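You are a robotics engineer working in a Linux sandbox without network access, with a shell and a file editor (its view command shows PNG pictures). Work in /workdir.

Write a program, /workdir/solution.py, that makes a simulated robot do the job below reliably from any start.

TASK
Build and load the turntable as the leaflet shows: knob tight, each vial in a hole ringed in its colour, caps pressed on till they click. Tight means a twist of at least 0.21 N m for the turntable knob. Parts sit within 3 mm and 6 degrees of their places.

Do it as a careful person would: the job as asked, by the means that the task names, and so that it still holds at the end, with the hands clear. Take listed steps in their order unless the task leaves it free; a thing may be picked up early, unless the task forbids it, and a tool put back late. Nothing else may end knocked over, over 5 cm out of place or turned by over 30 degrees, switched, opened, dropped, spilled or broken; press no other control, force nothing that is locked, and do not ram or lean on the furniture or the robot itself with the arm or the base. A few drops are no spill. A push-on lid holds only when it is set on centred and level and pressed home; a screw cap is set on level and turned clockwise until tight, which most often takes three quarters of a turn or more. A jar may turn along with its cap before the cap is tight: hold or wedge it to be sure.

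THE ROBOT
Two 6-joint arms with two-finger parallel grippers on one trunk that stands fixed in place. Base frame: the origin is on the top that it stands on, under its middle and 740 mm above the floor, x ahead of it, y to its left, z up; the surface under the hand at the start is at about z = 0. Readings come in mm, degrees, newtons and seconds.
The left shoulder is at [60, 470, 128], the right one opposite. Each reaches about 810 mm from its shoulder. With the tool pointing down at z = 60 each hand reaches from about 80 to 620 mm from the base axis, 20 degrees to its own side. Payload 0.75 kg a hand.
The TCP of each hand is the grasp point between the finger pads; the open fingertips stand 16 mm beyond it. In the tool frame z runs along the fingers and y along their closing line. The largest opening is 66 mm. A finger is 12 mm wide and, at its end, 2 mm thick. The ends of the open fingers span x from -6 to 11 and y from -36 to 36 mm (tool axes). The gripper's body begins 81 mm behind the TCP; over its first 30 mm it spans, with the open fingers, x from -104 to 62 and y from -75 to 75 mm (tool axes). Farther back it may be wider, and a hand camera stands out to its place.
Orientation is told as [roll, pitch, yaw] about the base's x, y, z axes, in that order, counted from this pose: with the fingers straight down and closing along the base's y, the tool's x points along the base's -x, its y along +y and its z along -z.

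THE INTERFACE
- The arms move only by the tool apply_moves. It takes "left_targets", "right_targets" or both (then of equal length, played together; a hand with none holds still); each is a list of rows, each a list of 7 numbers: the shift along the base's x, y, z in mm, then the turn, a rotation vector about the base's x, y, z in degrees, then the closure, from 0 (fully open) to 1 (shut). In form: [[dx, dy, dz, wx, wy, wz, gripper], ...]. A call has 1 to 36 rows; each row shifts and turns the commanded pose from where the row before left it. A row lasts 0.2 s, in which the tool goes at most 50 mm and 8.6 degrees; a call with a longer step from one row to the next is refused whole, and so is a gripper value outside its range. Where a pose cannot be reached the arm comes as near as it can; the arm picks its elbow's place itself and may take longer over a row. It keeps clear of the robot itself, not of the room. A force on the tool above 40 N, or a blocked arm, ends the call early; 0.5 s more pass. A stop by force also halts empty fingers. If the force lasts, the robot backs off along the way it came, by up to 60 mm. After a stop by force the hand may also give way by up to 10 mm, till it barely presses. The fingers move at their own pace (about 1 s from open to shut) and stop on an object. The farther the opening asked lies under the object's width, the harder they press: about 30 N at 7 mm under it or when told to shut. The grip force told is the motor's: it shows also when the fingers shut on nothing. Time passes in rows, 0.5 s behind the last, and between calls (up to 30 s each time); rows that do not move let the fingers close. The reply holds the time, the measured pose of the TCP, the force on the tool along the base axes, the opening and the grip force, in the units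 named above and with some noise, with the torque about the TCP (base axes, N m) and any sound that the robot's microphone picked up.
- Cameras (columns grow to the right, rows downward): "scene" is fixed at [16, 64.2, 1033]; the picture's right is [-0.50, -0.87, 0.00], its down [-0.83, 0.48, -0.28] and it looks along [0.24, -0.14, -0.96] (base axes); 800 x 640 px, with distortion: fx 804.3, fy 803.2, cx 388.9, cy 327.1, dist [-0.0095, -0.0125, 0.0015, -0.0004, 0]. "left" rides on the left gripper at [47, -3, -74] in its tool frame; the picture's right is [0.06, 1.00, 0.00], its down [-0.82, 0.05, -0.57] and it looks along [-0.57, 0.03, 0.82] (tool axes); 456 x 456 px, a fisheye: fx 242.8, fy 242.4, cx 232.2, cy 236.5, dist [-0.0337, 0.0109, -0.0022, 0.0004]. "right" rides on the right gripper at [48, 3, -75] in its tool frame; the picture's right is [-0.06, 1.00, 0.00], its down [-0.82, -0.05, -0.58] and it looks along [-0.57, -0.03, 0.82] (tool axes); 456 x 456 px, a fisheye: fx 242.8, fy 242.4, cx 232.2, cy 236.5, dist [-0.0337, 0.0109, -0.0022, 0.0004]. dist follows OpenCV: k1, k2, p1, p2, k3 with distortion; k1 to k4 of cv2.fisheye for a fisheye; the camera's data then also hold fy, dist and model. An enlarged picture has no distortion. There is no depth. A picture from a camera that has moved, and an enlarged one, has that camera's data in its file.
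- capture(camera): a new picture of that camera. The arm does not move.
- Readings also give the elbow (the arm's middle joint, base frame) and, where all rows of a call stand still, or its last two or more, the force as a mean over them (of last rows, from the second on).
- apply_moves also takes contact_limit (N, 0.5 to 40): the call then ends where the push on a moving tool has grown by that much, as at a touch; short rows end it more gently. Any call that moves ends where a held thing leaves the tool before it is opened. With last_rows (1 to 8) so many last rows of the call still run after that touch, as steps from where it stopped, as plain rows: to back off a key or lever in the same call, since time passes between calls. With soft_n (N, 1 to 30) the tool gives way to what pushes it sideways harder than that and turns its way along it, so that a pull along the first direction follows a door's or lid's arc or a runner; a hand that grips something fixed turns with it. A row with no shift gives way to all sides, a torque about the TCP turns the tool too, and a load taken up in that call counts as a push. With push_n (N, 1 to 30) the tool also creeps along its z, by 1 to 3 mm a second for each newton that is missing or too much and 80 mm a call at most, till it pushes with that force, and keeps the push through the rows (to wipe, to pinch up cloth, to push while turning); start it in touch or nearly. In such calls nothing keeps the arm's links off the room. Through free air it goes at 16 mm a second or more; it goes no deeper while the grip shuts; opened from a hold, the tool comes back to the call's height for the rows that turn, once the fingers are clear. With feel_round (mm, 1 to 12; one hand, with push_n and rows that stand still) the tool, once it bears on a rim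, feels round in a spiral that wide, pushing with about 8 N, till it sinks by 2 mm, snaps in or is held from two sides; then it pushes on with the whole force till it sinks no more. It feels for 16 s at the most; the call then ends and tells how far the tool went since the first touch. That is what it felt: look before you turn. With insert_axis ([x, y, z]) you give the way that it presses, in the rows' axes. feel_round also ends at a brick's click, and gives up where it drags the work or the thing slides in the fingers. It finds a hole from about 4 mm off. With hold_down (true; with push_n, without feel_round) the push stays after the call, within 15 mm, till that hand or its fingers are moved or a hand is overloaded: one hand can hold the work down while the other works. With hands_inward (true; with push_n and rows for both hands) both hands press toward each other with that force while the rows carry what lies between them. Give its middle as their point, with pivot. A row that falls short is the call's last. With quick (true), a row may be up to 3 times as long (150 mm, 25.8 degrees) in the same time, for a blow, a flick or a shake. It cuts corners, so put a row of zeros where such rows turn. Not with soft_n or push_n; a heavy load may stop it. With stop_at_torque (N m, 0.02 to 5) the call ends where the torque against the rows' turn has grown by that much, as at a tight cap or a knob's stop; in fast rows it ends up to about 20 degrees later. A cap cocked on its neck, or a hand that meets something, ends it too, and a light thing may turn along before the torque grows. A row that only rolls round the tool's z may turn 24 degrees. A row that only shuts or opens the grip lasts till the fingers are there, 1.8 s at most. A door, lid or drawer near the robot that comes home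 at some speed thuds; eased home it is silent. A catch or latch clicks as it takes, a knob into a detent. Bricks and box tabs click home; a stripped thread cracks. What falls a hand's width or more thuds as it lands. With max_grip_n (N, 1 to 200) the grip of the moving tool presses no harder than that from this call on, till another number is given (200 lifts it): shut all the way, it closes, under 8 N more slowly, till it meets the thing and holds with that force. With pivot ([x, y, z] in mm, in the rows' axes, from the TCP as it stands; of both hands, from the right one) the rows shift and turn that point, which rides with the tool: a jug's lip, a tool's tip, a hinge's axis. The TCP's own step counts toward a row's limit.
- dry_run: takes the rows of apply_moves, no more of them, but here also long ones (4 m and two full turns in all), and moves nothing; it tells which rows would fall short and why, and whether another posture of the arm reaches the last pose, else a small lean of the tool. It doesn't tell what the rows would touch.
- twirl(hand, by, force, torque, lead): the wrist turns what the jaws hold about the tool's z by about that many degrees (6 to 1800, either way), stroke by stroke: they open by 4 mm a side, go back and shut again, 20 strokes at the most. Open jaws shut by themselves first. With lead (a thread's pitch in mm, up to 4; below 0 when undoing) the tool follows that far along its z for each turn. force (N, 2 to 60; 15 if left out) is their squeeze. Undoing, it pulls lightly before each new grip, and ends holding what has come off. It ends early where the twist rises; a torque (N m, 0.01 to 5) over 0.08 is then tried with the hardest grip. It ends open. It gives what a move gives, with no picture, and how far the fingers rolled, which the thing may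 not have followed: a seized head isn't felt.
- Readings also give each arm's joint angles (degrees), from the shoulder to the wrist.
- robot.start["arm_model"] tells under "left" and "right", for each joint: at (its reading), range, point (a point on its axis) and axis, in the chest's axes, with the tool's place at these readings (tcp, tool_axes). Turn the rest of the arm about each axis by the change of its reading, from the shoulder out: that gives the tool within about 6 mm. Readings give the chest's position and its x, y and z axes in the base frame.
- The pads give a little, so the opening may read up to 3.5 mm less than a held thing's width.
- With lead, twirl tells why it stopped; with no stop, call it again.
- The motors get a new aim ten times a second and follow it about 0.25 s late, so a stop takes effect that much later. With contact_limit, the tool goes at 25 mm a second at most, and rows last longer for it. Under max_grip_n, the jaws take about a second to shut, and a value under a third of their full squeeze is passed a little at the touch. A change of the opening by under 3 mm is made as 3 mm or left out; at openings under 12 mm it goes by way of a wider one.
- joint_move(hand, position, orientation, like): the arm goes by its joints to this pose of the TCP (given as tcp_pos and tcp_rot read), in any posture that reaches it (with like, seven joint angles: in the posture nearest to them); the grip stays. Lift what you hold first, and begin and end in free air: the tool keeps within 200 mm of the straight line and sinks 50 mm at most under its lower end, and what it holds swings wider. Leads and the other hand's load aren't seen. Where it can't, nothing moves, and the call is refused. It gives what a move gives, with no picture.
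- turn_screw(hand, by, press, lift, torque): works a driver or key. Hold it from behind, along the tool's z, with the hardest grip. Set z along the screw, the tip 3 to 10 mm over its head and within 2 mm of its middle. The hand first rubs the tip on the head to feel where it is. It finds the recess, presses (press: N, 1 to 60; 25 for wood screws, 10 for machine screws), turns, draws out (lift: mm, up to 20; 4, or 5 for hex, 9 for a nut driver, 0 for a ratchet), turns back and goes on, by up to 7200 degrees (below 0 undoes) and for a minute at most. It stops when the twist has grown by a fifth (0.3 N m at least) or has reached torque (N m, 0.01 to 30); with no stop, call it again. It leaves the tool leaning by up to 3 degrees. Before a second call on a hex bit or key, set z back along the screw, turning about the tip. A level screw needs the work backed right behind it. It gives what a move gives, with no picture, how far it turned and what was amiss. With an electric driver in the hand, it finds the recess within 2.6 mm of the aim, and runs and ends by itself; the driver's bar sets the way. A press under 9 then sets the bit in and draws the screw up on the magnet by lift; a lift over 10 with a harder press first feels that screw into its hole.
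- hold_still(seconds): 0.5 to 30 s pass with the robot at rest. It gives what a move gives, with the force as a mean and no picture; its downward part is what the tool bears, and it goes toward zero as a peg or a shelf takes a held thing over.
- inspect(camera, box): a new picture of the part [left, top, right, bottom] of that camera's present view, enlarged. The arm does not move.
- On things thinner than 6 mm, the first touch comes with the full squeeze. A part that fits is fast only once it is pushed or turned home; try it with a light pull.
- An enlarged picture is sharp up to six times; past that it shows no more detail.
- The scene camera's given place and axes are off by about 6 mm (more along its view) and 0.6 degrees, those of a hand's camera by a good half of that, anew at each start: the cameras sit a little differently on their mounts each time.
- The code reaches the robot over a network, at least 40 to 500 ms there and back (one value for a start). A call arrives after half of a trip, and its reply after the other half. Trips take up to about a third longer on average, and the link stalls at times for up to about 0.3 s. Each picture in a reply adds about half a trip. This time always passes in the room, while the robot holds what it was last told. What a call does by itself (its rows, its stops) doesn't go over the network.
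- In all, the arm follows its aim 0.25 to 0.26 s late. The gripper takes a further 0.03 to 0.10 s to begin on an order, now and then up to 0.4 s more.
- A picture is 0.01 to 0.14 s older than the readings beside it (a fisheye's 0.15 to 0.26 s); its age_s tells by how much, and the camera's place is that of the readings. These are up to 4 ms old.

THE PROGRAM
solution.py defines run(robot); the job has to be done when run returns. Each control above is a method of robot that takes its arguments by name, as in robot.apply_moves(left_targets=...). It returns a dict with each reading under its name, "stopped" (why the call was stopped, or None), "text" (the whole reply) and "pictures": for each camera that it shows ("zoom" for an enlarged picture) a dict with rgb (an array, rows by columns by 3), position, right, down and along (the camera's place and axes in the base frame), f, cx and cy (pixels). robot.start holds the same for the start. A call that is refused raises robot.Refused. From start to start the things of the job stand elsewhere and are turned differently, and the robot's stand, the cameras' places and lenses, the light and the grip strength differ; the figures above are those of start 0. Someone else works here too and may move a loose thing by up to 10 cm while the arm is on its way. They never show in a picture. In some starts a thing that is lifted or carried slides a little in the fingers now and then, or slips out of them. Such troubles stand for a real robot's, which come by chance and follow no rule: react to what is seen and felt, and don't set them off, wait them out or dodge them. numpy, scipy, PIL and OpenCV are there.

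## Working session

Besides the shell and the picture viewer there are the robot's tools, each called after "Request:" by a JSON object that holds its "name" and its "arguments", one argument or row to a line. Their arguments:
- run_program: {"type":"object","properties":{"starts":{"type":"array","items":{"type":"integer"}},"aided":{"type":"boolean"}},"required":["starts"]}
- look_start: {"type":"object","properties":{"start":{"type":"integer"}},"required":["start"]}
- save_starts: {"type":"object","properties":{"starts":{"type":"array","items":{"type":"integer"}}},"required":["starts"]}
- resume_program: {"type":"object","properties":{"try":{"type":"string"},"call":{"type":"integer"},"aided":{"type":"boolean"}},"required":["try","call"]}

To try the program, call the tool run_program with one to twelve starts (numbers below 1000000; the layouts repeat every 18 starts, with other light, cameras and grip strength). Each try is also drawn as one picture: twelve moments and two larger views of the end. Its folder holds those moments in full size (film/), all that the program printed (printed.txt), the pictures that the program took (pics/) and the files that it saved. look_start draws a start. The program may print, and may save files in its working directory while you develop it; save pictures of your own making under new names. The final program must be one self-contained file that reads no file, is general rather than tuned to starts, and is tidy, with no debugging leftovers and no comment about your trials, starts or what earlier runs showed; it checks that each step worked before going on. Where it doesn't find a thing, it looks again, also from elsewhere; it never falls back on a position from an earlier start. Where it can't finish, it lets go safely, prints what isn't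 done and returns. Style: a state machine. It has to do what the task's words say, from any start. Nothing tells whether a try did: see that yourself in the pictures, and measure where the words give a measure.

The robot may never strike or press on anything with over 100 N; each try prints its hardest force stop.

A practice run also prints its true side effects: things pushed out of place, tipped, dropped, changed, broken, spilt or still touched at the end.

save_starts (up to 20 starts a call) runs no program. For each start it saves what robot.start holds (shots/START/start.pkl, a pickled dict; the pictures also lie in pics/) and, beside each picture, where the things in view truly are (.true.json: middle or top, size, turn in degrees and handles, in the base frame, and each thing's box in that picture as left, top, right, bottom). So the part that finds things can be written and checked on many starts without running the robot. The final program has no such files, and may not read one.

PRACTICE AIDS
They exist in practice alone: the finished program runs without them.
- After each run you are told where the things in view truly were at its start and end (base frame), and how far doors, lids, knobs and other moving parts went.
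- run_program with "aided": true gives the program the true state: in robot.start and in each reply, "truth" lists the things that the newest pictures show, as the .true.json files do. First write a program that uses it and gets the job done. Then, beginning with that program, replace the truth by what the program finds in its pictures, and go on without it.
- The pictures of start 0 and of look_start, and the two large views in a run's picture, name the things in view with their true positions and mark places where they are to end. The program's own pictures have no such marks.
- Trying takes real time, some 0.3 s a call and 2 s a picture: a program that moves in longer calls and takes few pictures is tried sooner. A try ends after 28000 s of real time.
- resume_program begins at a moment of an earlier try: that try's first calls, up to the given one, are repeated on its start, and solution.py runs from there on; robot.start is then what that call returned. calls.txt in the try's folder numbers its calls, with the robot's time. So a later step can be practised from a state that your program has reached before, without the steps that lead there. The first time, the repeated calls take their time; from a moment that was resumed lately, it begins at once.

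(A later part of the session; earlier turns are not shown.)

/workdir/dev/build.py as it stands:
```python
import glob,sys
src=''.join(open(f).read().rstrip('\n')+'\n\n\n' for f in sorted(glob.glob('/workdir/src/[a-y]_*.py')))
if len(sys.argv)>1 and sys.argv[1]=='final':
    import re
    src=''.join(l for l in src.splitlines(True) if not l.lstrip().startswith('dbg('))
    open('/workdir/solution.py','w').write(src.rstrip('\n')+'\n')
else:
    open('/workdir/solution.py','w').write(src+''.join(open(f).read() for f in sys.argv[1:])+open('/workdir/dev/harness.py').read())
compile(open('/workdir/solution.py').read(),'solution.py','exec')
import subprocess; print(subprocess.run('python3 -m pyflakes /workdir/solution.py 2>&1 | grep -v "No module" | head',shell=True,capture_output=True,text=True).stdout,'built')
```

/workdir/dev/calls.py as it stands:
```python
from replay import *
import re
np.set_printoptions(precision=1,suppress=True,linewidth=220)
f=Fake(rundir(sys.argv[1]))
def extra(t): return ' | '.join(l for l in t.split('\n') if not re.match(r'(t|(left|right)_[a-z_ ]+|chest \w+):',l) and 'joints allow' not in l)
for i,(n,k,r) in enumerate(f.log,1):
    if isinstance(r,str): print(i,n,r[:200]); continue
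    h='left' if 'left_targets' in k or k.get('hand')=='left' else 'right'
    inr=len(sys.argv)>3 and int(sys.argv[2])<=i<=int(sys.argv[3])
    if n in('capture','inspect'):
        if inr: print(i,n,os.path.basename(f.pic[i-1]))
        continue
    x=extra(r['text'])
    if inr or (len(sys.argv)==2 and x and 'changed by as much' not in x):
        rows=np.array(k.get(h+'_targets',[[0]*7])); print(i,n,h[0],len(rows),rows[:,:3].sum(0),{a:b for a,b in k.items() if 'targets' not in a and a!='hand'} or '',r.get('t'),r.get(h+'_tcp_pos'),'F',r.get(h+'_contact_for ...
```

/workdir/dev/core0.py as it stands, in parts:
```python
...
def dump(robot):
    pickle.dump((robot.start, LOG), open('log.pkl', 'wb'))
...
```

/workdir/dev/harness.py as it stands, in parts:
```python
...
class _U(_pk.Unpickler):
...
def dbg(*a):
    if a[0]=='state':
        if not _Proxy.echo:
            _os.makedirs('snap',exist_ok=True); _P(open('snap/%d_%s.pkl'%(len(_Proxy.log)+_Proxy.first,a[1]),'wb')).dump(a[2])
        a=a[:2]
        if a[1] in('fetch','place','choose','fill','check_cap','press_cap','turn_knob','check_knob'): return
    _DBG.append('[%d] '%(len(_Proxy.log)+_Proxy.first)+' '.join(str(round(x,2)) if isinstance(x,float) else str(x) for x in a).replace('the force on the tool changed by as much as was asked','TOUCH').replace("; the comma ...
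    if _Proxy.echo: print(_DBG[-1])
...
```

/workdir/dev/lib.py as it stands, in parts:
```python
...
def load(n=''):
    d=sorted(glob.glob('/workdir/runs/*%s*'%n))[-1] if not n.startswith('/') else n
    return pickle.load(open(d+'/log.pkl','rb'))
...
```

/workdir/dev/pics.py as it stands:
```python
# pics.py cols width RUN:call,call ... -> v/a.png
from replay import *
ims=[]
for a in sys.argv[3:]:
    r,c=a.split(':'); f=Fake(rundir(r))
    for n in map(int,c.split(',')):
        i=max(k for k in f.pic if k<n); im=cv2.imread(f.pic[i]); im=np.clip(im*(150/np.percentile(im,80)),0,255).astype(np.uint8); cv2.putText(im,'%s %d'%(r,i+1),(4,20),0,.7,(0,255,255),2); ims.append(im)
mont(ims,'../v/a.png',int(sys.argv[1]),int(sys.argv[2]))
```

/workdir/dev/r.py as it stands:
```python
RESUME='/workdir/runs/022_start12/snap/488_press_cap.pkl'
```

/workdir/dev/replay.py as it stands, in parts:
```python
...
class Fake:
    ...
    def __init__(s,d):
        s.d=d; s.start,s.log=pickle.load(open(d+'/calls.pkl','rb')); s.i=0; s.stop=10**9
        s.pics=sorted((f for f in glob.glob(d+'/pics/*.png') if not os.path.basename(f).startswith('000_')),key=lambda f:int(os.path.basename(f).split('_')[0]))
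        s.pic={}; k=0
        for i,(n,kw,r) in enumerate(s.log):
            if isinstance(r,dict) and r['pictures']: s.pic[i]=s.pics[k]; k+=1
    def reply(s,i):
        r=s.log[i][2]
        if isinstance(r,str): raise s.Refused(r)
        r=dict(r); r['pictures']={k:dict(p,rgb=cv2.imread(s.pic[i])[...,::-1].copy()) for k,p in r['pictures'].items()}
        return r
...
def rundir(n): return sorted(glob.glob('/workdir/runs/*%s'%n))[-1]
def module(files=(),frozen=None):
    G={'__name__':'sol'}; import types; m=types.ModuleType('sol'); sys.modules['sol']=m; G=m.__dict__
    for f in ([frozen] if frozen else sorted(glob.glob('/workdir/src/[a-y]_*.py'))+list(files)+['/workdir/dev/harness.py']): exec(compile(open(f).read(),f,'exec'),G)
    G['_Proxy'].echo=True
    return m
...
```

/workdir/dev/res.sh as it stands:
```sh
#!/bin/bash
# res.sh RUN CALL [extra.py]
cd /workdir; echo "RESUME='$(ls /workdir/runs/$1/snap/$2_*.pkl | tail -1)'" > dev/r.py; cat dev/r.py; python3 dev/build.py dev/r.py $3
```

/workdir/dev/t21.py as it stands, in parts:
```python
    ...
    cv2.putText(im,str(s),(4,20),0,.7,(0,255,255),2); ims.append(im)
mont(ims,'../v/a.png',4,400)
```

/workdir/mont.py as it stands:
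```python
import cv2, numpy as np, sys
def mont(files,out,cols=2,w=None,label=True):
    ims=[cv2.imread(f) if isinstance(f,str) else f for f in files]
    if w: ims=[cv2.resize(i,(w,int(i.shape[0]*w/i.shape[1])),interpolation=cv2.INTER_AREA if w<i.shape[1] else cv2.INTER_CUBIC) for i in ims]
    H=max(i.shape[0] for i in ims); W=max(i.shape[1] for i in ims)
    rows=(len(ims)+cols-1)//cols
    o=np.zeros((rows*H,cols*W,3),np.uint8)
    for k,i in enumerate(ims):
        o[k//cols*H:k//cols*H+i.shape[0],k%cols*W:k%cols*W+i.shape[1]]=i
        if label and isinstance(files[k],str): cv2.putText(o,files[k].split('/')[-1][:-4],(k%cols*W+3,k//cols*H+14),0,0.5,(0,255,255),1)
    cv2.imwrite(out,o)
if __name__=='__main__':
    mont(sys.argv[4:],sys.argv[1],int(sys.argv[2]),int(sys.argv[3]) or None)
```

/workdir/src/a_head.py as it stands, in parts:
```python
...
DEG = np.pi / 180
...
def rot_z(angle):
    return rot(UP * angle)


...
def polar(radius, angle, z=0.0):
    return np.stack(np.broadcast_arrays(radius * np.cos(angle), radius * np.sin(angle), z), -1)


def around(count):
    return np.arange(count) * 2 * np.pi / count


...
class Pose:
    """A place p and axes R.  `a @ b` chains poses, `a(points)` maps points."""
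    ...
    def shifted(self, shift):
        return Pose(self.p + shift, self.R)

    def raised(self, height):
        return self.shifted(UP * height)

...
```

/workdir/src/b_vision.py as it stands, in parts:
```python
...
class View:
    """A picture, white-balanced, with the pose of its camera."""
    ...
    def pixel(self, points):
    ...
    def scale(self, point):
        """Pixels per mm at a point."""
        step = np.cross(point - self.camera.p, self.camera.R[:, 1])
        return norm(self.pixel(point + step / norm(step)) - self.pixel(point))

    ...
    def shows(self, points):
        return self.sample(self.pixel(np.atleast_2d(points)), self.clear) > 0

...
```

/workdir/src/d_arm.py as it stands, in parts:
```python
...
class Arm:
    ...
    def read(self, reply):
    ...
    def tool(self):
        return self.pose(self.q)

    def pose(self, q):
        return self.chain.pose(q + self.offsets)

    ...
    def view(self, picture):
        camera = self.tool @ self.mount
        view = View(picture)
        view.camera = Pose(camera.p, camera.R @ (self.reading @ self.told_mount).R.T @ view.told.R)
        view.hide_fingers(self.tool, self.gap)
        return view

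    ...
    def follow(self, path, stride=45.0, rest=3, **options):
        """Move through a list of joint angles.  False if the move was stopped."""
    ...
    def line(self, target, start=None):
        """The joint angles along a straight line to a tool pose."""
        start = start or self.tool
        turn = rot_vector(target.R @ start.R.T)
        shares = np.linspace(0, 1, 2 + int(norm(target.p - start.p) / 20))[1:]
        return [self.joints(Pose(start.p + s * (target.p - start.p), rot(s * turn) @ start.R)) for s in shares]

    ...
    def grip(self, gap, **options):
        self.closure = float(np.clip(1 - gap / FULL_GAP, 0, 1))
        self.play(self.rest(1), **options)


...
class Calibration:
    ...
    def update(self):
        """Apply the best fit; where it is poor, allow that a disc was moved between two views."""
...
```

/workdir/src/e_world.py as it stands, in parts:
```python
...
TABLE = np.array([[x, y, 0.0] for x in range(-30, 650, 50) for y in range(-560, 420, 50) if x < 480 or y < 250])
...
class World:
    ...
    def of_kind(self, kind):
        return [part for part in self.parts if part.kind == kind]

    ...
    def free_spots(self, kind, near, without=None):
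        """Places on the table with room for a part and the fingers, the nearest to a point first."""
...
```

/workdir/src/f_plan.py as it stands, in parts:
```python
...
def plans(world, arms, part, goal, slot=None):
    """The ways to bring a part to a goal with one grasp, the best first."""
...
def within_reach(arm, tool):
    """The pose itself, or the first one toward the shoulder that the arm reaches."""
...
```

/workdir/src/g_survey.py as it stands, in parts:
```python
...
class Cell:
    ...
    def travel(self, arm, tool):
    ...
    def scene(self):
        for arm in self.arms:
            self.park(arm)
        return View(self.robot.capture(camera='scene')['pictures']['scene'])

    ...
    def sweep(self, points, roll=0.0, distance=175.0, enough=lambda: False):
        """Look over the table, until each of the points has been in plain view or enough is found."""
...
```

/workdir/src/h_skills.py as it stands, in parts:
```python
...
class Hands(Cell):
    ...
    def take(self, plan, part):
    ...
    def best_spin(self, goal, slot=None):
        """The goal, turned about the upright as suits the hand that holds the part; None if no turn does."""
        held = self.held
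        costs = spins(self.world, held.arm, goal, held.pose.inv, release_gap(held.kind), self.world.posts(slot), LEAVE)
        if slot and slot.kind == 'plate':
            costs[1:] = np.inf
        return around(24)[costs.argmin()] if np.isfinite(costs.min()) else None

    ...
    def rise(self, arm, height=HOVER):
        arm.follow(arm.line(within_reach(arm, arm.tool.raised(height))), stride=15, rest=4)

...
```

```bash
cd /workdir; grep -v "align\|settle" runs/025_start11/dbg.txt | cut -c1-210 | sed -n '1,200p' | tail -75
```

```text
[92] state search
[92] search 0 ['spacer'] [410.9 -20.5   0.0]
[94] == spacer 1 right 0.0 0.4 [439.0 -69.8  -0.0]
[97] locate spacer [-0.1  0.8  1.2] 0.78 88
[101] gripped 12.6 22.7
[104] turntable [-0.3  0.1 -0.3] [-0.0 -0.0 -0.0] 0.0 103
[106] turntable [-0.5  0.2 -0.2] [ 0.0 -0.0  0.0] 0.0 134
[106] search turntable [311.4 -72.6  -0.0]
[108] turntable [-0.3 -0.6 -0.4] [-0.0 -0.0 -1.0] 0.93 133
[110] turntable [-0.5  0.5  0.2] [0.0 0.0 0.2] 0.93 103
[113] hold [-0.4  0.3 -1.1] [ 0.1  0.3 -0.0] 1.0 55
[113] turntable [-0.1  0.2 -0.2] [0.1 0.0 0.0] 0.9 88
[118] entry [-0.3 -0.8 22.7]  [-0.2  1.4  3.3]
[119] bear 7 [-1.5  0.3  0.3]  [-0.2  0.3  5.4] 
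[121] == spacer 2 left 0.0 0.05 [ 89.7 -55.4  -0.0]
[124] turntable [1.3 0.9 1.1] [-0.2  0.1  0.1] 0.97 146
[127] locate spacer [0.3 0.2 1.1] 0.83 88
[132] gripped 12.6 22.9
[135] turntable [-0.2  0.1  0.4] [ 0.2  0.0 -0.1] 0.96 95
[138] hold [-0.0  0.2  0.3] [ 0.2  0.3 -0.0] 1.0 55
[138] turntable [ 0.0 -0.1  0.1] [-0.0  0.2 -0.1] 0.99 92
[143] entry [-1.1  0.3 23.1]  [-1.6  3.1  0.4]
[144] bear 7 [ 0.8  0.2 -0.8]  [-2.3  3.8  6.3] 
[146] == spacer 3 left 19.0 1.45 [ 90.6 304.9  -0.0]
[149] locate spacer [ 0.6 -1.2  0.2] 0.98 88
[151] touch [ 0.5 -0.1 13.0] [-0.2  0.4  2.2]
[152] touch [ 0.4  0.0 12.8] [-0.1  0.8  1.8]
[152] TROUBLE the hand did not get down to the spacer out of reach 
[152] state recover
[154] == spacer 3 left 10.0 1.77 [ 91.0 303.5   0.0]
[157] locate spacer [0.4 0.1 0.2] 0.98 88
[162] gripped 12.9 22.9
[164] TROUBLE the left arm was stopped on its way stopped in row 8: the held thing left the tool thud
[164] state recover
[166] state search
[166] search 0 ['spacer'] [184.5  47.1   0.0]
[168] == spacer 3 right 0.0 0.07 [145.1  98.0   0.0]
[171] turntable [-0.6 -1.4 -1.4] [-0.1 -0.4  0.8] 0.93 137
[173] TROUBLE the spacer is not where it was  
[173] state recover
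[175] state search
[175] search 0 ['spacer'] [145.1  98.0   0.0]
[177] == spacer 3 right 0.0 0.11 [147.2  99.5   0.0]
[179] TROUBLE the spacer is not where it was  
[179] state recover
[181] state search
[181] search 0 ['spacer'] [147.2  99.5   0.0]
[183] == spacer 3 right 0.0 0.11 [147.0 100.5   0.0]
[186] locate spacer [-0.4  0.3 -0.4] 0.25 88
[186] TROUBLE the spacer is not where it was  
[186] state recover
[188] state search
[188] search 0 ['spacer'] [145.3 102.2   0.0]
[190] == spacer 3 right 0.0 0.11 [146.6  99.3   0.0]
[193] locate spacer [-0.1 -0.2 -0.2] 0.26 88
[193] TROUBLE the spacer is not where it was  
[193] state recover
[195] state search
[195] search 0 ['spacer'] [145.0 102.8   0.0]
[197] == spacer 3 right 0.0 0.11 [146.0  99.7  -0.0]
[200] locate spacer [-0.3  0.3  0.0] 0.22 88
[200] TROUBLE the spacer is not where it was  
[200] state recover
[202] state search
[202] search 0 ['spacer'] [145.7 101.8   0.0]
[204] == spacer 3 right 0.0 0.11 [146.4  99.4   0.0]
[206] TROUBLE the spacer is not where it was  
[206] state recover
[208] state search
[208] search 0 ['spacer'] [146.4  99.4   0.0]
[210] == spacer 3 right 0.0 0.11 [146.7  99.5  -0.0]
[212] TROUBLE the spacer is not where it was  
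[212] state recover
[214] state review
[214] state finish
```

View /workdir/runs/025_start15/film.png

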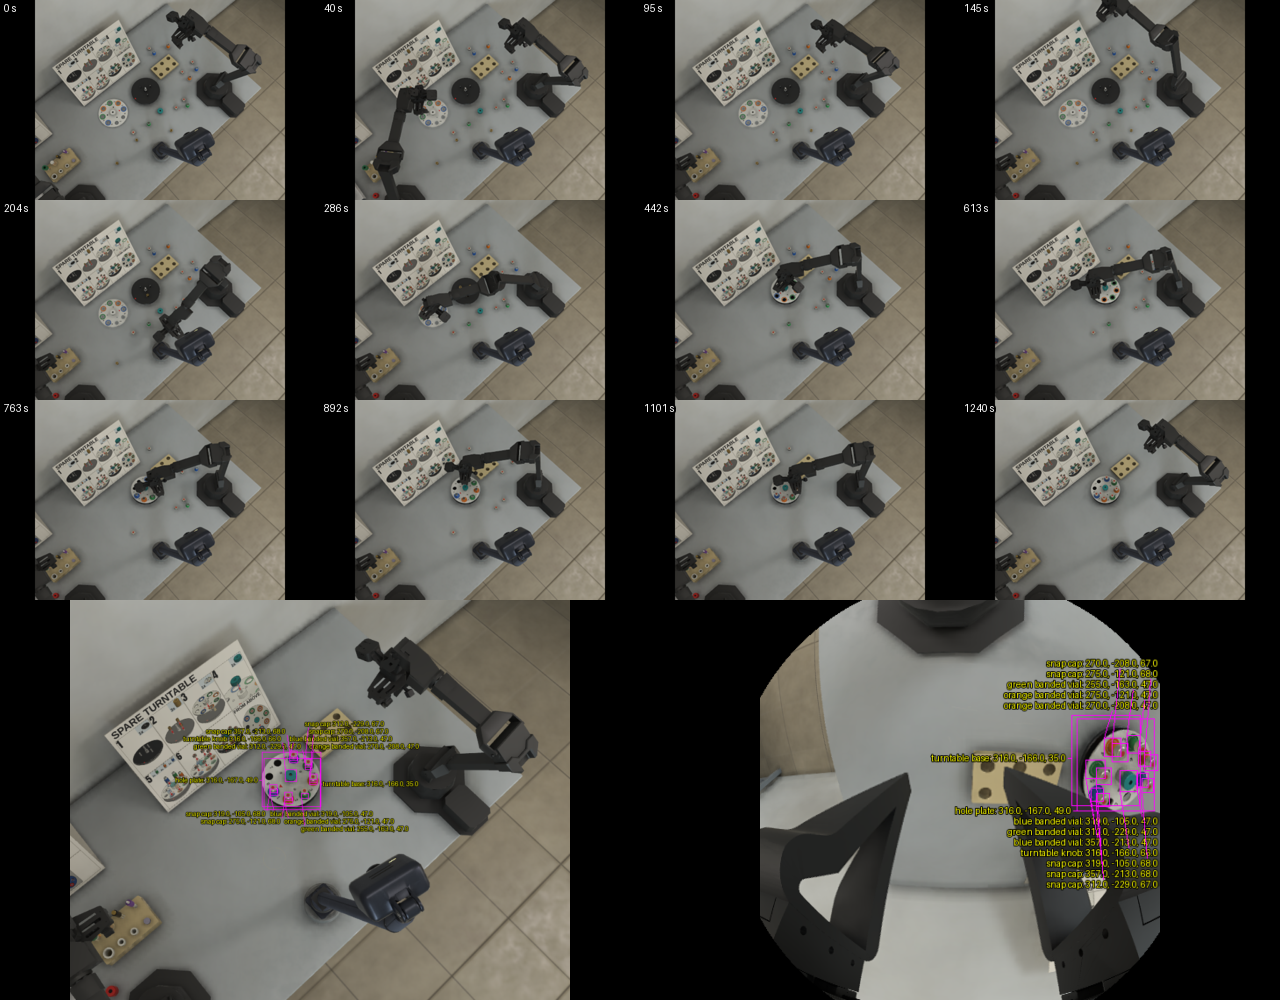

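```bash
cd /workdir/dev; grep -n -B9 "slipped" ../runs/025_start11/dbg.txt | cut -c1-200; python3 calls.py 025_start11 87 92 | cut -c1-330;  python3 calls.py 025_start11 150 152 | cut -c1-500; python3 calls.py 025_start11 162 166 | cut -c1-330; python3 pics.py 4 400 025_start11:185,186,193,200
```

```text
9-[77] turntable [-0.8  0.7  0.2] [ 0.0  0.0 -0.2] 0.94 146
10-[80] locate spacer [0.0 0.4 0.0] 0.82 88
11-[83] settle [-0.9  0.8 -0.9]
12-[84] settle [ 1.1 -0.3  2.0]
13-[85] settle [-0.6 -0.2 -3.4]
14-[86] settle [1.3 0.0 4.2]
15-[87] settle [-1.0 -0.1 -3.3]
16-[88] settle [-0.5 -0.9 -2.3]
17-[89] gripped 12.6 23.4
18:[90] TROUBLE the spacer slipped out of the fingers stopped in row 6: the held thing left the tool 
87 apply_moves r 10 [ -4.9  -2.7 -25.7] {'contact_limit': 11.0} 196.9 [414.6, -12.2, 17.2] F [-2.9, -4.3, 2.5] 30.0 
88 apply_moves r 9 [ 2.2  2.5 20.7] {'contact_limit': 11.0} 199.6 [415.0, -13.0, 18.2] F [5.2, 7.2, -1.8] 30.0 
89 apply_moves r 1 [0. 0. 0.]  201.1 [415.1, -12.7, 18.5] F [5.1, 6.0, 0.2] 12.6 
90 apply_moves r 7 [-0.4 -0.6 49. ]  202.8 [415.5, -12.8, 63.7] F [-0.5, -0.6, -1.7] 0.0 stopped in row 6 (right hand): the held thing left the tool; the commanded pose is now the measured one
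91 apply_moves r 1 [0. 0. 0.]  204.2 [415.5, -12.7, 63.7] F [1.0, 0.0, 0.2] 12.0 
92 apply_moves r 11 [-3.7 -4.8 71.3]  207.2 [412.8, -17.4, 120.4] F [0.7, 2.0, -2.1] 12.0 
150 apply_moves l 4 [  1.5   1.2 -20.8]  319.9 [94.8, 299.4, 55.5] F [-1.0, -1.1, 1.7] 29.7 
151 apply_moves l 11 [ -1.3  -0.4 -28.1] {'contact_limit': 11.0} 321.6 [94.7, 299.0, 40.5] F [-0.2, 0.4, 2.2] 29.7 left hand out of reach, approached as far as the arm can: row 4 (row 4: the arm would meet the robot's body; short by 3.0 mm and 0.0 degrees)
152 apply_moves l 8 [ -0.7  -0.9 -12.7] {'contact_limit': 11.0} 322.6 [94.6, 299.1, 40.3] F [-0.1, 0.8, 1.8] 29.7 left hand out of reach, approached as far as the arm can: row 1 (row 1: the arm would meet the robot's body; short by 5.0 mm and 0.0 degrees)
162 apply_moves l 1 [0. 0. 0.]  340.8 [92.5, 297.7, 23.2] F [-0.5, 0.9, 3.3] 12.9 
163 apply_moves l 8 [ 1.1 -3.4 50.3]  343.2 [92.5, 296.8, 69.0] F [0.2, -0.3, -1.6] 12.9 
164 apply_moves l 19 [ 189.  -385.7   49.8]  346.2 [185.6, 40.9, 168.2] F [0.4, 0.0, 0.1] 0.0 heard: thud | stopped in row 8 (left hand): the held thing left the tool; the commanded pose is now the measured one
165 apply_moves l 1 [0. 0. 0.]  347.8 [185.7, 41.0, 168.2] F [0.0, -1.1, -0.1] 12.0 
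166 apply_moves l 11 [ 0.1  0.3 61.9]  350.8 [185.9, 39.7, 221.3] F [-0.1, 0.3, -1.9] 12.0 
```

View /workdir/v/a.png

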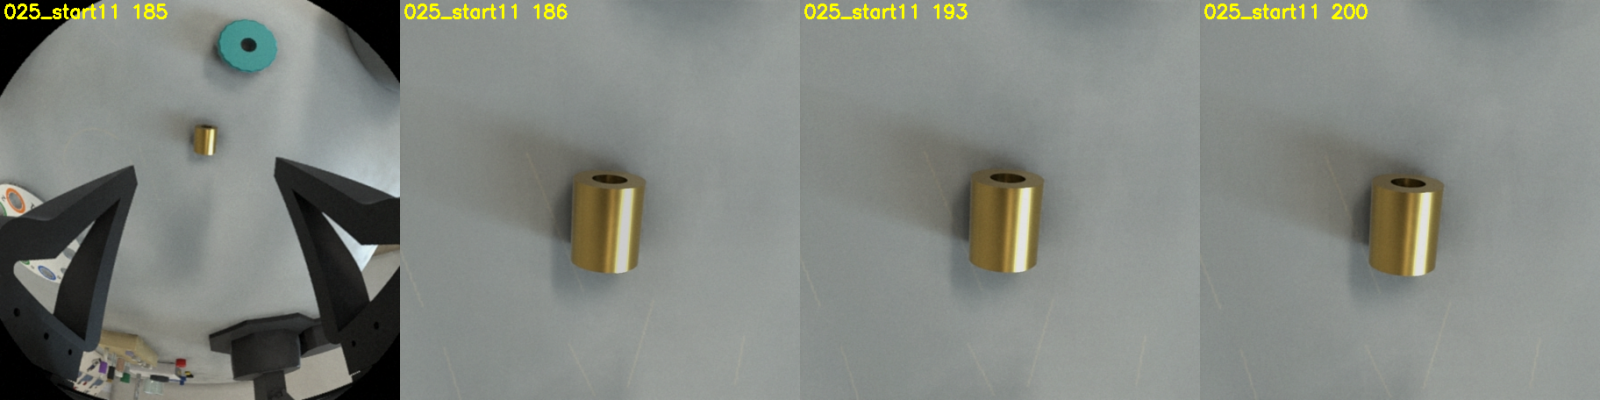

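```bash
cd /workdir; ls runs/025_start8/snap | sort -n | head -8; ls runs/025_start16/snap | sort -n | head -6; cat > dev/e21.py <<'E'
def resumed(job,name):
    w=job.world; rng=np.random.default_rng(int(w.base.p[0]))
    for part in list(w.parts):
        if part.kind=='plate': continue
        try:
            spots=w.free_spots(part.kind,part.pose.p,part)
            for spot in spots[:30:3]:
                ways=plans(w,job.arms,part,spot)
                if ways: break
            else: continue
            arm=ways[0].arm; job.take(ways[0],part)
            spin=job.best_spin(spot) or 0
            way=polar(40,rng.uniform(0,6.3))
            job.travel(arm,within_reach(arm,(spot@Pose(R=rot_z(spin))).raised(rng.uniform(45,130)).shifted(-way)@job.held.pose.inv))
            arm.closure=0.3; arm.follow(arm.line(within_reach(arm,arm.tool.shifted(2*way))),stride=30); job.held=None
            w.fixed.append([*spot.p[:2],15,30])
        except Trouble as t:
            print(t); job.held=None; job.active.grip(60); job.rise(job.active)
    w.fixed=w.fixed[:5]; w.parts=w.of_kind('plate')
    dbg('state','survey',job)
    job.sweep(TABLE); job.sweep(TABLE,60*DEG,130)
    job.scene()
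E
dev/res.sh 025_start8 $(ls runs/025_start8/snap | sort -n | grep choose | head -1 | cut -d_ -f1) dev/e21.py
```

```text
0_find_discs.pkl
3_calibrate.pkl
26_survey.pkl
76_choose.pkl
76_fetch.pkl
92_place.pkl
103_choose.pkl
103_fetch.pkl
0_find_discs.pkl
3_calibrate.pkl
26_survey.pkl
76_choose.pkl
76_fetch.pkl
87_place.pkl
RESUME='/workdir/runs/025_start8/snap/76_fetch.pkl'
 built
```

Request:
{"name": "resume_program", "arguments": {
  "try": "025_start8",
  "call": 76,
  "aided": true
}}

```text
start 8: the program ran to its end; ended at 650 s after 259 calls; force stops 0; side effects: none; picture: runs/026_start8/film.png
truly, at the start (base frame, mm): turntable base middle [350.0, -49.0, 35.0], turned -91.0 degrees; brass spacer middle [301.0, -243.0, 8.0], turned -44.0 degrees; brass spacer middle [388.0, 60.0, 8.0], turned -51.0 degrees; brass spacer middle [411.0, 104.0, 8.0], turned -122.0 degrees; hole plate middle [289.0, 264.0, 9.0], turned -14.0 degrees; blue banded vial middle [487.0, -61.0, 23.0], turned -156.0 degrees; orange banded vial middle [62.0, -310.0, 23.0], turned -57.0 degrees; green banded vial middle [482.0, -203.0, 23.0], turned -92.0 degrees; orange banded vial middle [48.0, -243.0, 23.0], turned 77.0 degrees; green banded vial middle [207.0, -272.0, 23.0], turned -82.0 degrees; blue banded vial middle [215.0, 76.0, 23.0], turned -56.0 degrees; turntable knob middle [130.0, 91.0, 8.0], turned 80.0 degrees; snap cap middle [285.0, -178.0, 6.0], turned -51.0 degrees; snap cap middle [303.0, -423.0, 6.0], turned -87.0 degrees; snap cap middle [112.0, -86.0, 6.0], turned 58.0 degrees; snap cap middle [463.0, 83.0, 6.0], turned -137.0 degrees
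truly, at the end (base frame, mm): turntable base middle [350.0, -49.0, 35.0], turned -91.0 degrees; brass spacer middle [275.0, -213.0, 8.0], turned -41.0 degrees; brass spacer middle [377.0, 106.0, 6.0], turned -61.0 degrees; brass spacer middle [388.0, 93.0, 8.0], turned -92.0 degrees; hole plate middle [289.0, 264.0, 9.0], turned -14.0 degrees; blue banded vial middle [472.0, 143.0, 23.0], turned -133.0 degrees; orange banded vial middle [170.0, -411.0, 10.0], turned 69.0 degrees; green banded vial middle [442.0, -355.0, 23.0], turned -79.0 degrees; orange banded vial middle [102.0, -293.0, 10.0], turned 1.0 degrees; green banded vial middle [141.0, -208.0, 10.0], turned 92.0 degrees; blue banded vial middle [196.0, 103.0, 23.0], turned -75.0 degrees; turntable knob middle [105.0, 84.0, 8.0], turned 88.0 degrees; snap cap middle [237.0, -182.0, 6.0], turned -32.0 degrees; snap cap middle [266.0, -398.0, 6.0], turned -93.0 degrees; snap cap middle [123.0, -54.0, 6.0], turned 56.0 degrees; snap cap middle [465.0, 186.0, 6.0], turned 148.0 degrees
calls 259 real 194
```

```bash
cd /workdir; cat > dev/t22.py <<'E'
import pickle,sys,glob
st,log=pickle.load(open(sorted(glob.glob('/workdir/runs/'+sys.argv[1]+'*'))[-1]+'/calls.pkl','rb'))
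T={}
for n,k,r in log[-60:]:
    if isinstance(r,dict):
        t=r.get('truth') or []
        if isinstance(t,dict): t=sum(t.values(),[])
        for x in t: T[x['name'],tuple(x['centre'])]=x
for k,x in sorted(T.items()): print(k,x['yaw'],x['tilt'],x['size'],x['foot_top_z'])
E
python3 dev/t22.py 026; ls runs/026_start8/snap runs/026_start8/pics | head -20; ls runs/026_start8/pics/*.png | tail -3; python3 - <<'E'
import cv2,glob
f=sorted(glob.glob('/workdir/runs/026_start8/pics/*scene.png'))[-1]; im=cv2.imread(f); cv2.imwrite('/workdir/v/a.png',im)
E
dev/res.sh 025_start16 76 dev/e21.py
```

```text
('blue banded vial', (196.0, 103.0, 23.0)) -75.0 0 [21.0, 21.0, 45.0] [0.0, 45.0]
('blue banded vial', (472.0, 143.0, 23.0)) -133.0 0 [21.0, 21.0, 45.0] [0.0, 45.0]
('brass spacer', (275.0, -213.0, 8.0)) -41.0 0 [14.0, 14.0, 16.0] [0.0, 16.0]
('brass spacer', (377.0, 106.0, 6.0)) -61.0 90 [14.0, 14.0, 16.0] [-3.0, 16.0]
('brass spacer', (388.0, 93.0, 8.0)) -92.0 0 [14.0, 14.0, 16.0] [0.0, 16.0]
('green banded vial', (141.0, -208.0, 10.0)) 92.0 90 [21.0, 21.0, 45.0] [-4.0, 25.0]
('green banded vial', (442.0, -355.0, 23.0)) -79.0 0 [21.0, 21.0, 45.0] [0.0, 45.0]
('hole plate', (289.0, 264.0, 9.0)) -14.0 0 [164.0, 164.0, 18.0] [0.0, 18.0]
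('orange banded vial', (102.0, -293.0, 10.0)) 1.0 90 [21.0, 21.0, 45.0] [-4.0, 25.0]
('orange banded vial', (170.0, -411.0, 10.0)) 69.0 90 [21.0, 21.0, 45.0] [0.0, 21.0]
('snap cap', (123.0, -54.0, 6.0)) 56.0 0 [20.0, 20.0, 13.0] [0.0, 13.0]
('snap cap', (180.0, -433.0, 6.0)) -96.0 0 [20.0, 20.0, 13.0] [0.0, 13.0]
('snap cap', (217.0, -7.0, 6.0)) 126.0 0 [20.0, 20.0, 13.0] [0.0, 13.0]
('snap cap', (237.0, -182.0, 6.0)) -32.0 0 [20.0, 20.0, 13.0] [0.0, 13.0]
('snap cap', (266.0, -398.0, 6.0)) -93.0 0 [20.0, 20.0, 13.0] [0.0, 13.0]
('snap cap', (465.0, 186.0, 6.0)) 148.0 180 [20.0, 20.0, 13.0] [0.0, 13.0]
('turntable base', (350.0, -49.0, 35.0)) -91.0 0 [164.0, 164.0, 69.0] [0.0, 69.0]
('turntable knob', (105.0, 84.0, 8.0)) 88.0 0 [32.0, 30.0, 16.0] [0.0, 16.0]
runs/026_start8/pics:
097_right.json
097_right.png
101_left.json
101_left.png
102_zoom.json
102_zoom.png
113_left.json
113_left.png
114_zoom.json
114_zoom.png
125_left.json
125_left.png
126_zoom.json
126_zoom.png
141_right.json
141_right.png
142_zoom.json
142_zoom.png
158_left.json
runs/026_start8/pics/378_right.png
runs/026_start8/pics/380_right.png
runs/026_start8/pics/382_scene.png
RESUME='/workdir/runs/025_start16/snap/76_fetch.pkl'
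 built
```

Request:
{"name": "resume_program", "arguments": {
  "try": "025_start16",
  "call": 76,
  "aided": true
}}

```text
start 16: the program ran to its end; ended at 752 s after 260 calls; force stops 0; side effects: none; picture: runs/027_start16/film.png
truly, at the start (base frame, mm): turntable base middle [305.0, -109.0, 35.0], turned -90.0 degrees; brass spacer middle [414.0, -154.0, 8.0], turned -25.0 degrees; brass spacer middle [79.0, 109.0, 8.0], turned 109.0 degrees; brass spacer middle [453.0, 37.0, 8.0], turned -113.0 degrees; hole plate middle [357.0, 221.0, 9.0], turned -52.0 degrees; blue banded vial middle [479.0, -455.0, 23.0], turned 178.0 degrees; orange banded vial middle [494.0, -242.0, 23.0], turned -138.0 degrees; green banded vial middle [566.0, -344.0, 23.0], turned -73.0 degrees; orange banded vial middle [181.0, -171.0, 23.0], turned 111.0 degrees; green banded vial middle [316.0, -283.0, 23.0], turned 142.0 degrees; blue banded vial middle [499.0, 15.0, 23.0], turned 22.0 degrees; turntable knob middle [177.0, 76.0, 8.0], turned 141.0 degrees; snap cap middle [406.0, -442.0, 6.0], turned 119.0 degrees; snap cap middle [210.0, -292.0, 6.0], turned -145.0 degrees; snap cap middle [486.0, -71.0, 6.0], turned -122.0 degrees; snap cap middle [100.0, -149.0, 6.0], turned 176.0 degrees
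truly, at the end (base frame, mm): turntable base middle [305.0, -109.0, 35.0], turned -90.0 degrees; brass spacer middle [388.0, -63.0, 6.0], turned 95.0 degrees; brass spacer middle [162.0, 151.0, 8.0], turned 149.0 degrees; brass spacer middle [482.0, 89.0, 8.0], turned -112.0 degrees; hole plate middle [357.0, 221.0, 9.0], turned -52.0 degrees; blue banded vial middle [229.0, -212.0, 23.0], turned -138.0 degrees; orange banded vial middle [374.0, 33.0, 10.0], turned 130.0 degrees; green banded vial middle [115.0, -334.0, 23.0], turned -67.0 degrees; orange banded vial middle [197.0, -234.0, 23.0], turned -1.0 degrees; green banded vial middle [164.0, -207.0, 23.0], turned -170.0 degrees; blue banded vial middle [357.0, -35.0, 10.0], turned 35.0 degrees; turntable knob middle [98.0, 156.0, 8.0], turned -48.0 degrees; snap cap middle [361.0, -599.0, 6.0], turned 85.0 degrees; snap cap middle [182.0, -259.0, 6.0], turned -158.0 degrees; snap cap middle [354.0, 64.0, 6.0], turned -104.0 degrees; snap cap middle [128.0, -184.0, 6.0], turned -177.0 degrees
calls 260 real 241
```

```bash
cd /workdir; python3 dev/t22.py 027; cat > dev/t23.py <<'E'
# crops round fallen parts
from replay import *
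ims=[]; seen={}
for run in sys.argv[1:]:
    d=rundir(run); st,log=pickle.load(open(d+'/calls.pkl','rb')); f=Fake(d)
    for i in sorted(f.pic)[-50:]:
        if 'scene' in f.pic[i] or 'zoom' in f.pic[i]: continue
        t=f.log[i][2].get('truth') or []
        for x in t:
            if x['tilt']>5 and x.get('box'):
                b=np.array(x['box']); c=(b[:2]+b[2:])//2
                if abs(c[0]-228)<130 and 40<c[1]<190:
                    key=(run,x['name'],tuple(x['centre']))
                    if seen.get(key,0)>=3: continue
                    seen[key]=seen.get(key,0)+1
                    im=cv2.imread(f.pic[i]); im=np.clip(im*(150/np.percentile(im,80)),0,255).astype(np.uint8)
                    cr=cv2.resize(im[c[1]-36:c[1]+36,c[0]-36:c[0]+36],(216,216),interpolation=cv2.INTER_CUBIC)
                    cv2.putText(cr,'%s %d'%(x['name'][:9],x['tilt']),(2,14),0,.5,(0,255,255),1); ims.append((key,cr))
ims.sort(key=lambda e:e[0]); print(len(ims))
mont([e[1] for e in ims],'../v/a.png',7,216)
E
cd dev; python3 t23.py 026_start8 027_start16
```

```text
('blue banded vial', (229.0, -212.0, 23.0)) -138.0 0 [21.0, 21.0, 45.0] [0.0, 45.0]
('blue banded vial', (357.0, -35.0, 10.0)) 35.0 90 [21.0, 21.0, 45.0] [-3.0, 23.0]
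('brass spacer', (162.0, 151.0, 8.0)) 149.0 0 [14.0, 14.0, 16.0] [0.0, 16.0]
('brass spacer', (388.0, -63.0, 6.0)) 95.0 90 [14.0, 14.0, 16.0] [-3.0, 16.0]
('brass spacer', (482.0, 89.0, 8.0)) -112.0 0 [14.0, 14.0, 16.0] [0.0, 16.0]
('green banded vial', (115.0, -334.0, 23.0)) -67.0 0 [21.0, 21.0, 45.0] [0.0, 45.0]
('green banded vial', (164.0, -207.0, 23.0)) -170.0 0 [21.0, 21.0, 45.0] [0.0, 45.0]
('hole plate', (357.0, 221.0, 9.0)) -52.0 0 [164.0, 164.0, 18.0] [0.0, 18.0]
('orange banded vial', (197.0, -234.0, 23.0)) -1.0 0 [21.0, 21.0, 45.0] [0.0, 45.0]
('orange banded vial', (374.0, 33.0, 10.0)) 130.0 90 [21.0, 21.0, 45.0] [-4.0, 25.0]
('snap cap', (128.0, -184.0, 6.0)) -177.0 0 [20.0, 20.0, 13.0] [0.0, 13.0]
('snap cap', (182.0, -259.0, 6.0)) -158.0 0 [20.0, 20.0, 13.0] [0.0, 13.0]
('snap cap', (354.0, 64.0, 6.0)) -104.0 0 [20.0, 20.0, 13.0] [0.0, 13.0]
('snap cap', (361.0, -599.0, 6.0)) 85.0 180 [20.0, 20.0, 13.0] [0.0, 13.0]
('turntable base', (305.0, -109.0, 35.0)) -90.0 0 [164.0, 164.0, 69.0] [0.0, 69.0]
('turntable knob', (98.0, 156.0, 8.0)) -48.0 180 [32.0, 30.0, 16.0] [0.0, 16.0]
0Traceback (most recent call last):
  File "/workdir/dev/t23.py", line 20, in <module>
    mont([e[1] for e in ims],'../v/a.png',7,216)
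    ~~~~^^^^^^^^^^^^^^^^^^^^^^^^^^^^^^^^^^^^^^^^
  File "/workdir/mont.py", line 5, in mont
    H=max(i.shape[0] for i in ims); W=max(i.shape[1] for i in ims)
ValueError: max() iterable argument is empty
```

View /workdir/v/a.png

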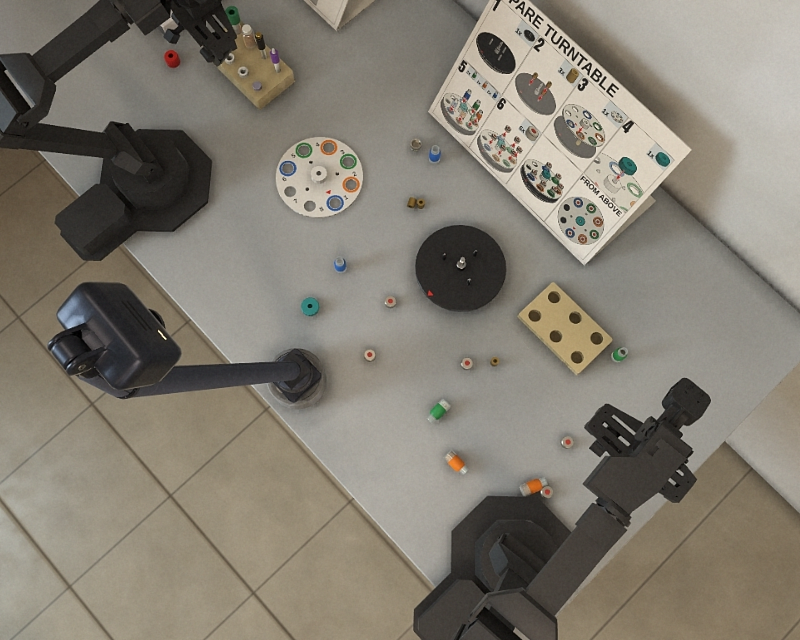

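```bash
cd /workdir/dev; cat > t23.py <<'E'
# dataset of views with truth from the drop tests -> /tmp/drops.pkl ; crops round fallen parts
from replay import *
m=module(); out=[]
for run in ('026_start8','027_start16'):
    d=rundir(run); f=Fake(d)
    sn=glob.glob(d+'/snap/*survey*')[0]; u=m._U(open(sn,'rb')); u.robot=None; job=u.load(); n0=int(os.path.basename(sn).split('_')[0])-76
    T={}
    for n,k,r in f.log[n0:]:
        for x in r.get('truth') or []: T[x['name'],tuple(x['centre'])]=x
    base=[x for x in T.values() if 'base' in x['name']][0]; off=job.world.base.p-np.r_[base['centre'][:2],0]
    print(run,off)
    for i in range(n0,len(f.log)):
        n,k,r=f.log[i]
        if n=='apply_moves':
            for a in job.arms: a.read(r)
        elif k['camera']!='scene':
            a=job.arms[k['camera']=='right']; v=a.view(f.reply(i)['pictures'][k['camera']]); dd=dict(v.__dict__); dd['camera']=(v.camera.p,v.camera.R); del dd['told']
            out.append((run,i+77,dd,[dict(x,at=np.array(x['centre'])+off) for x in T.values()]))
pickle.dump(out,open('/workdir/dev/drops.pkl','wb'))
E
python3 t23.py; cat >> lib.py <<'E'
def drops():
    for run,i,dd,T in pickle.load(open('/workdir/dev/drops.pkl','rb')):
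        v=View.__new__(View); v.__dict__.update(dd); v.camera=Pose(*v.camera); yield run,i,v,T
def crop(v,p,half=36,size=216,text=''):
    c=v.pixel(p); im=np.clip(v.image[...,::-1]*(150/v.level),0,255).astype(np.uint8)
    cr=cv2.resize(cv2.getRectSubPix(im,(2*half,2*half),(float(c[0]),float(c[1]))),(size,size),interpolation=cv2.INTER_CUBIC)
    cv2.putText(cr,text,(2,14),0,.45,(0,255,255),1); return cr
E
cat > t24.py <<'E'
from lib import *
L={}
for run,i,v,T in drops():
    for x in T:
        if x['tilt']>5 and v.shows(x['at']+np.vstack([polar(22,around(6),0)])).all():
            L.setdefault((run,x['name'],tuple(x['centre'])),[]).append((-v.scale(x['at']),i,crop(v,x['at'],text='%s %d %.1f'%(x['name'][:9],x['tilt'],v.scale(x['at'])))))
ims=[]
for k in sorted(L,key=lambda k:k[1]): ims+=[e[2] for e in sorted(L[k],key=lambda e:e[:2])[:2]]
mont(ims,'../v/a.png',7,216)
E
python3 t24.py
```

```text
026_start8 [4.2 0.1 0.0]
027_start16 [ 2.2 -0.6  0.0]
```

View /workdir/v/a.png

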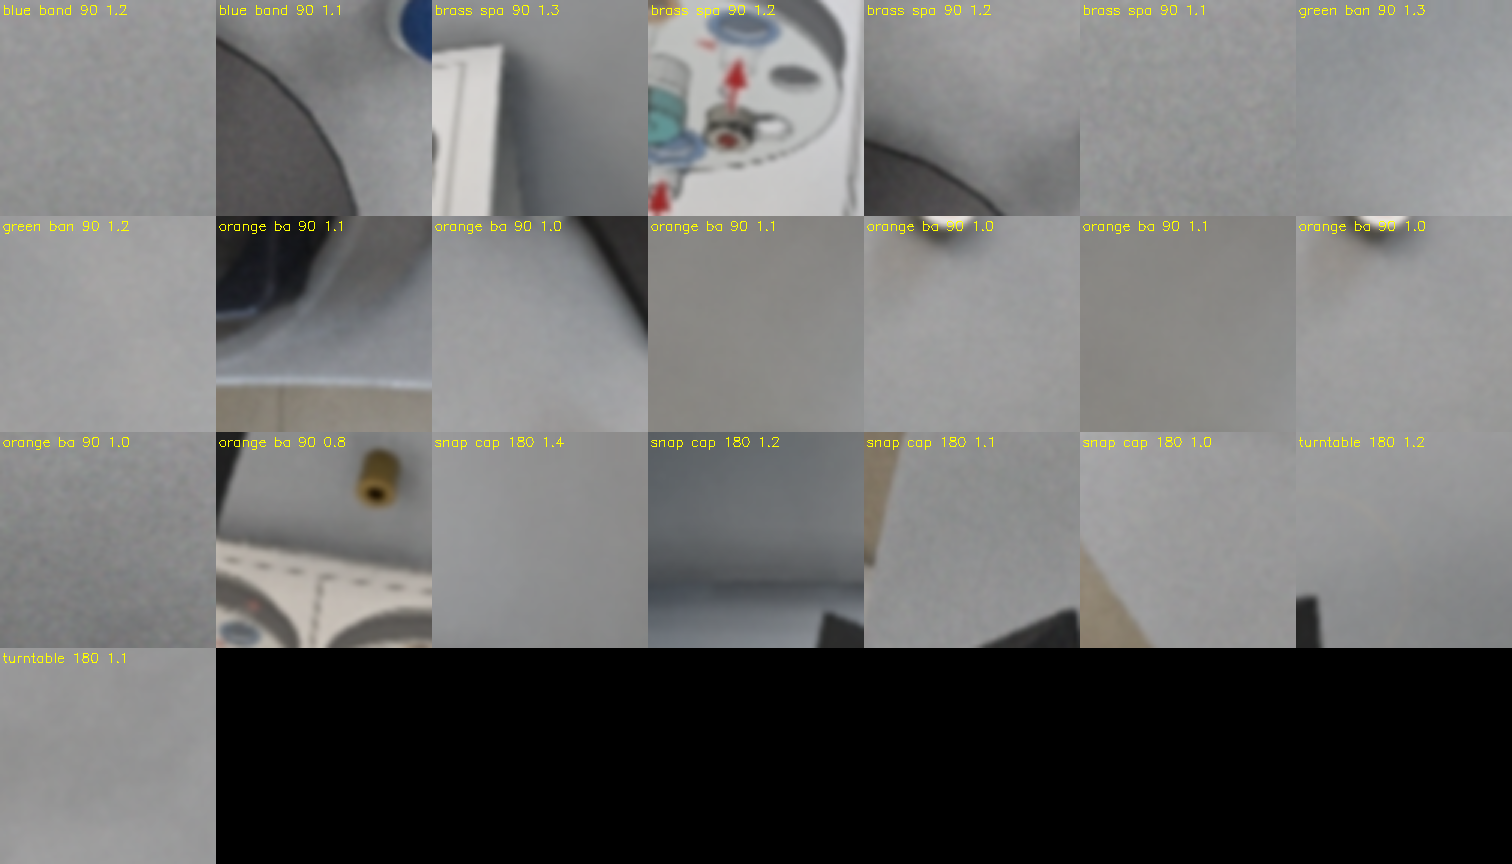

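```bash
cd /workdir/dev; python3 - <<'E'
s=open('replay.py').read()
s=s.replace("s.pic={}; k=0","s.pic={}; k=len(s.pics)-sum(isinstance(r,dict) and bool(r['pictures']) for n,kw,r in s.log)")
open('replay.py','w').write(s)
E
python3 t23.py; python3 t24.py
```

```text
026_start8 [4.2 0.1 0.0]
027_start16 [ 2.2 -0.6  0.0]
```

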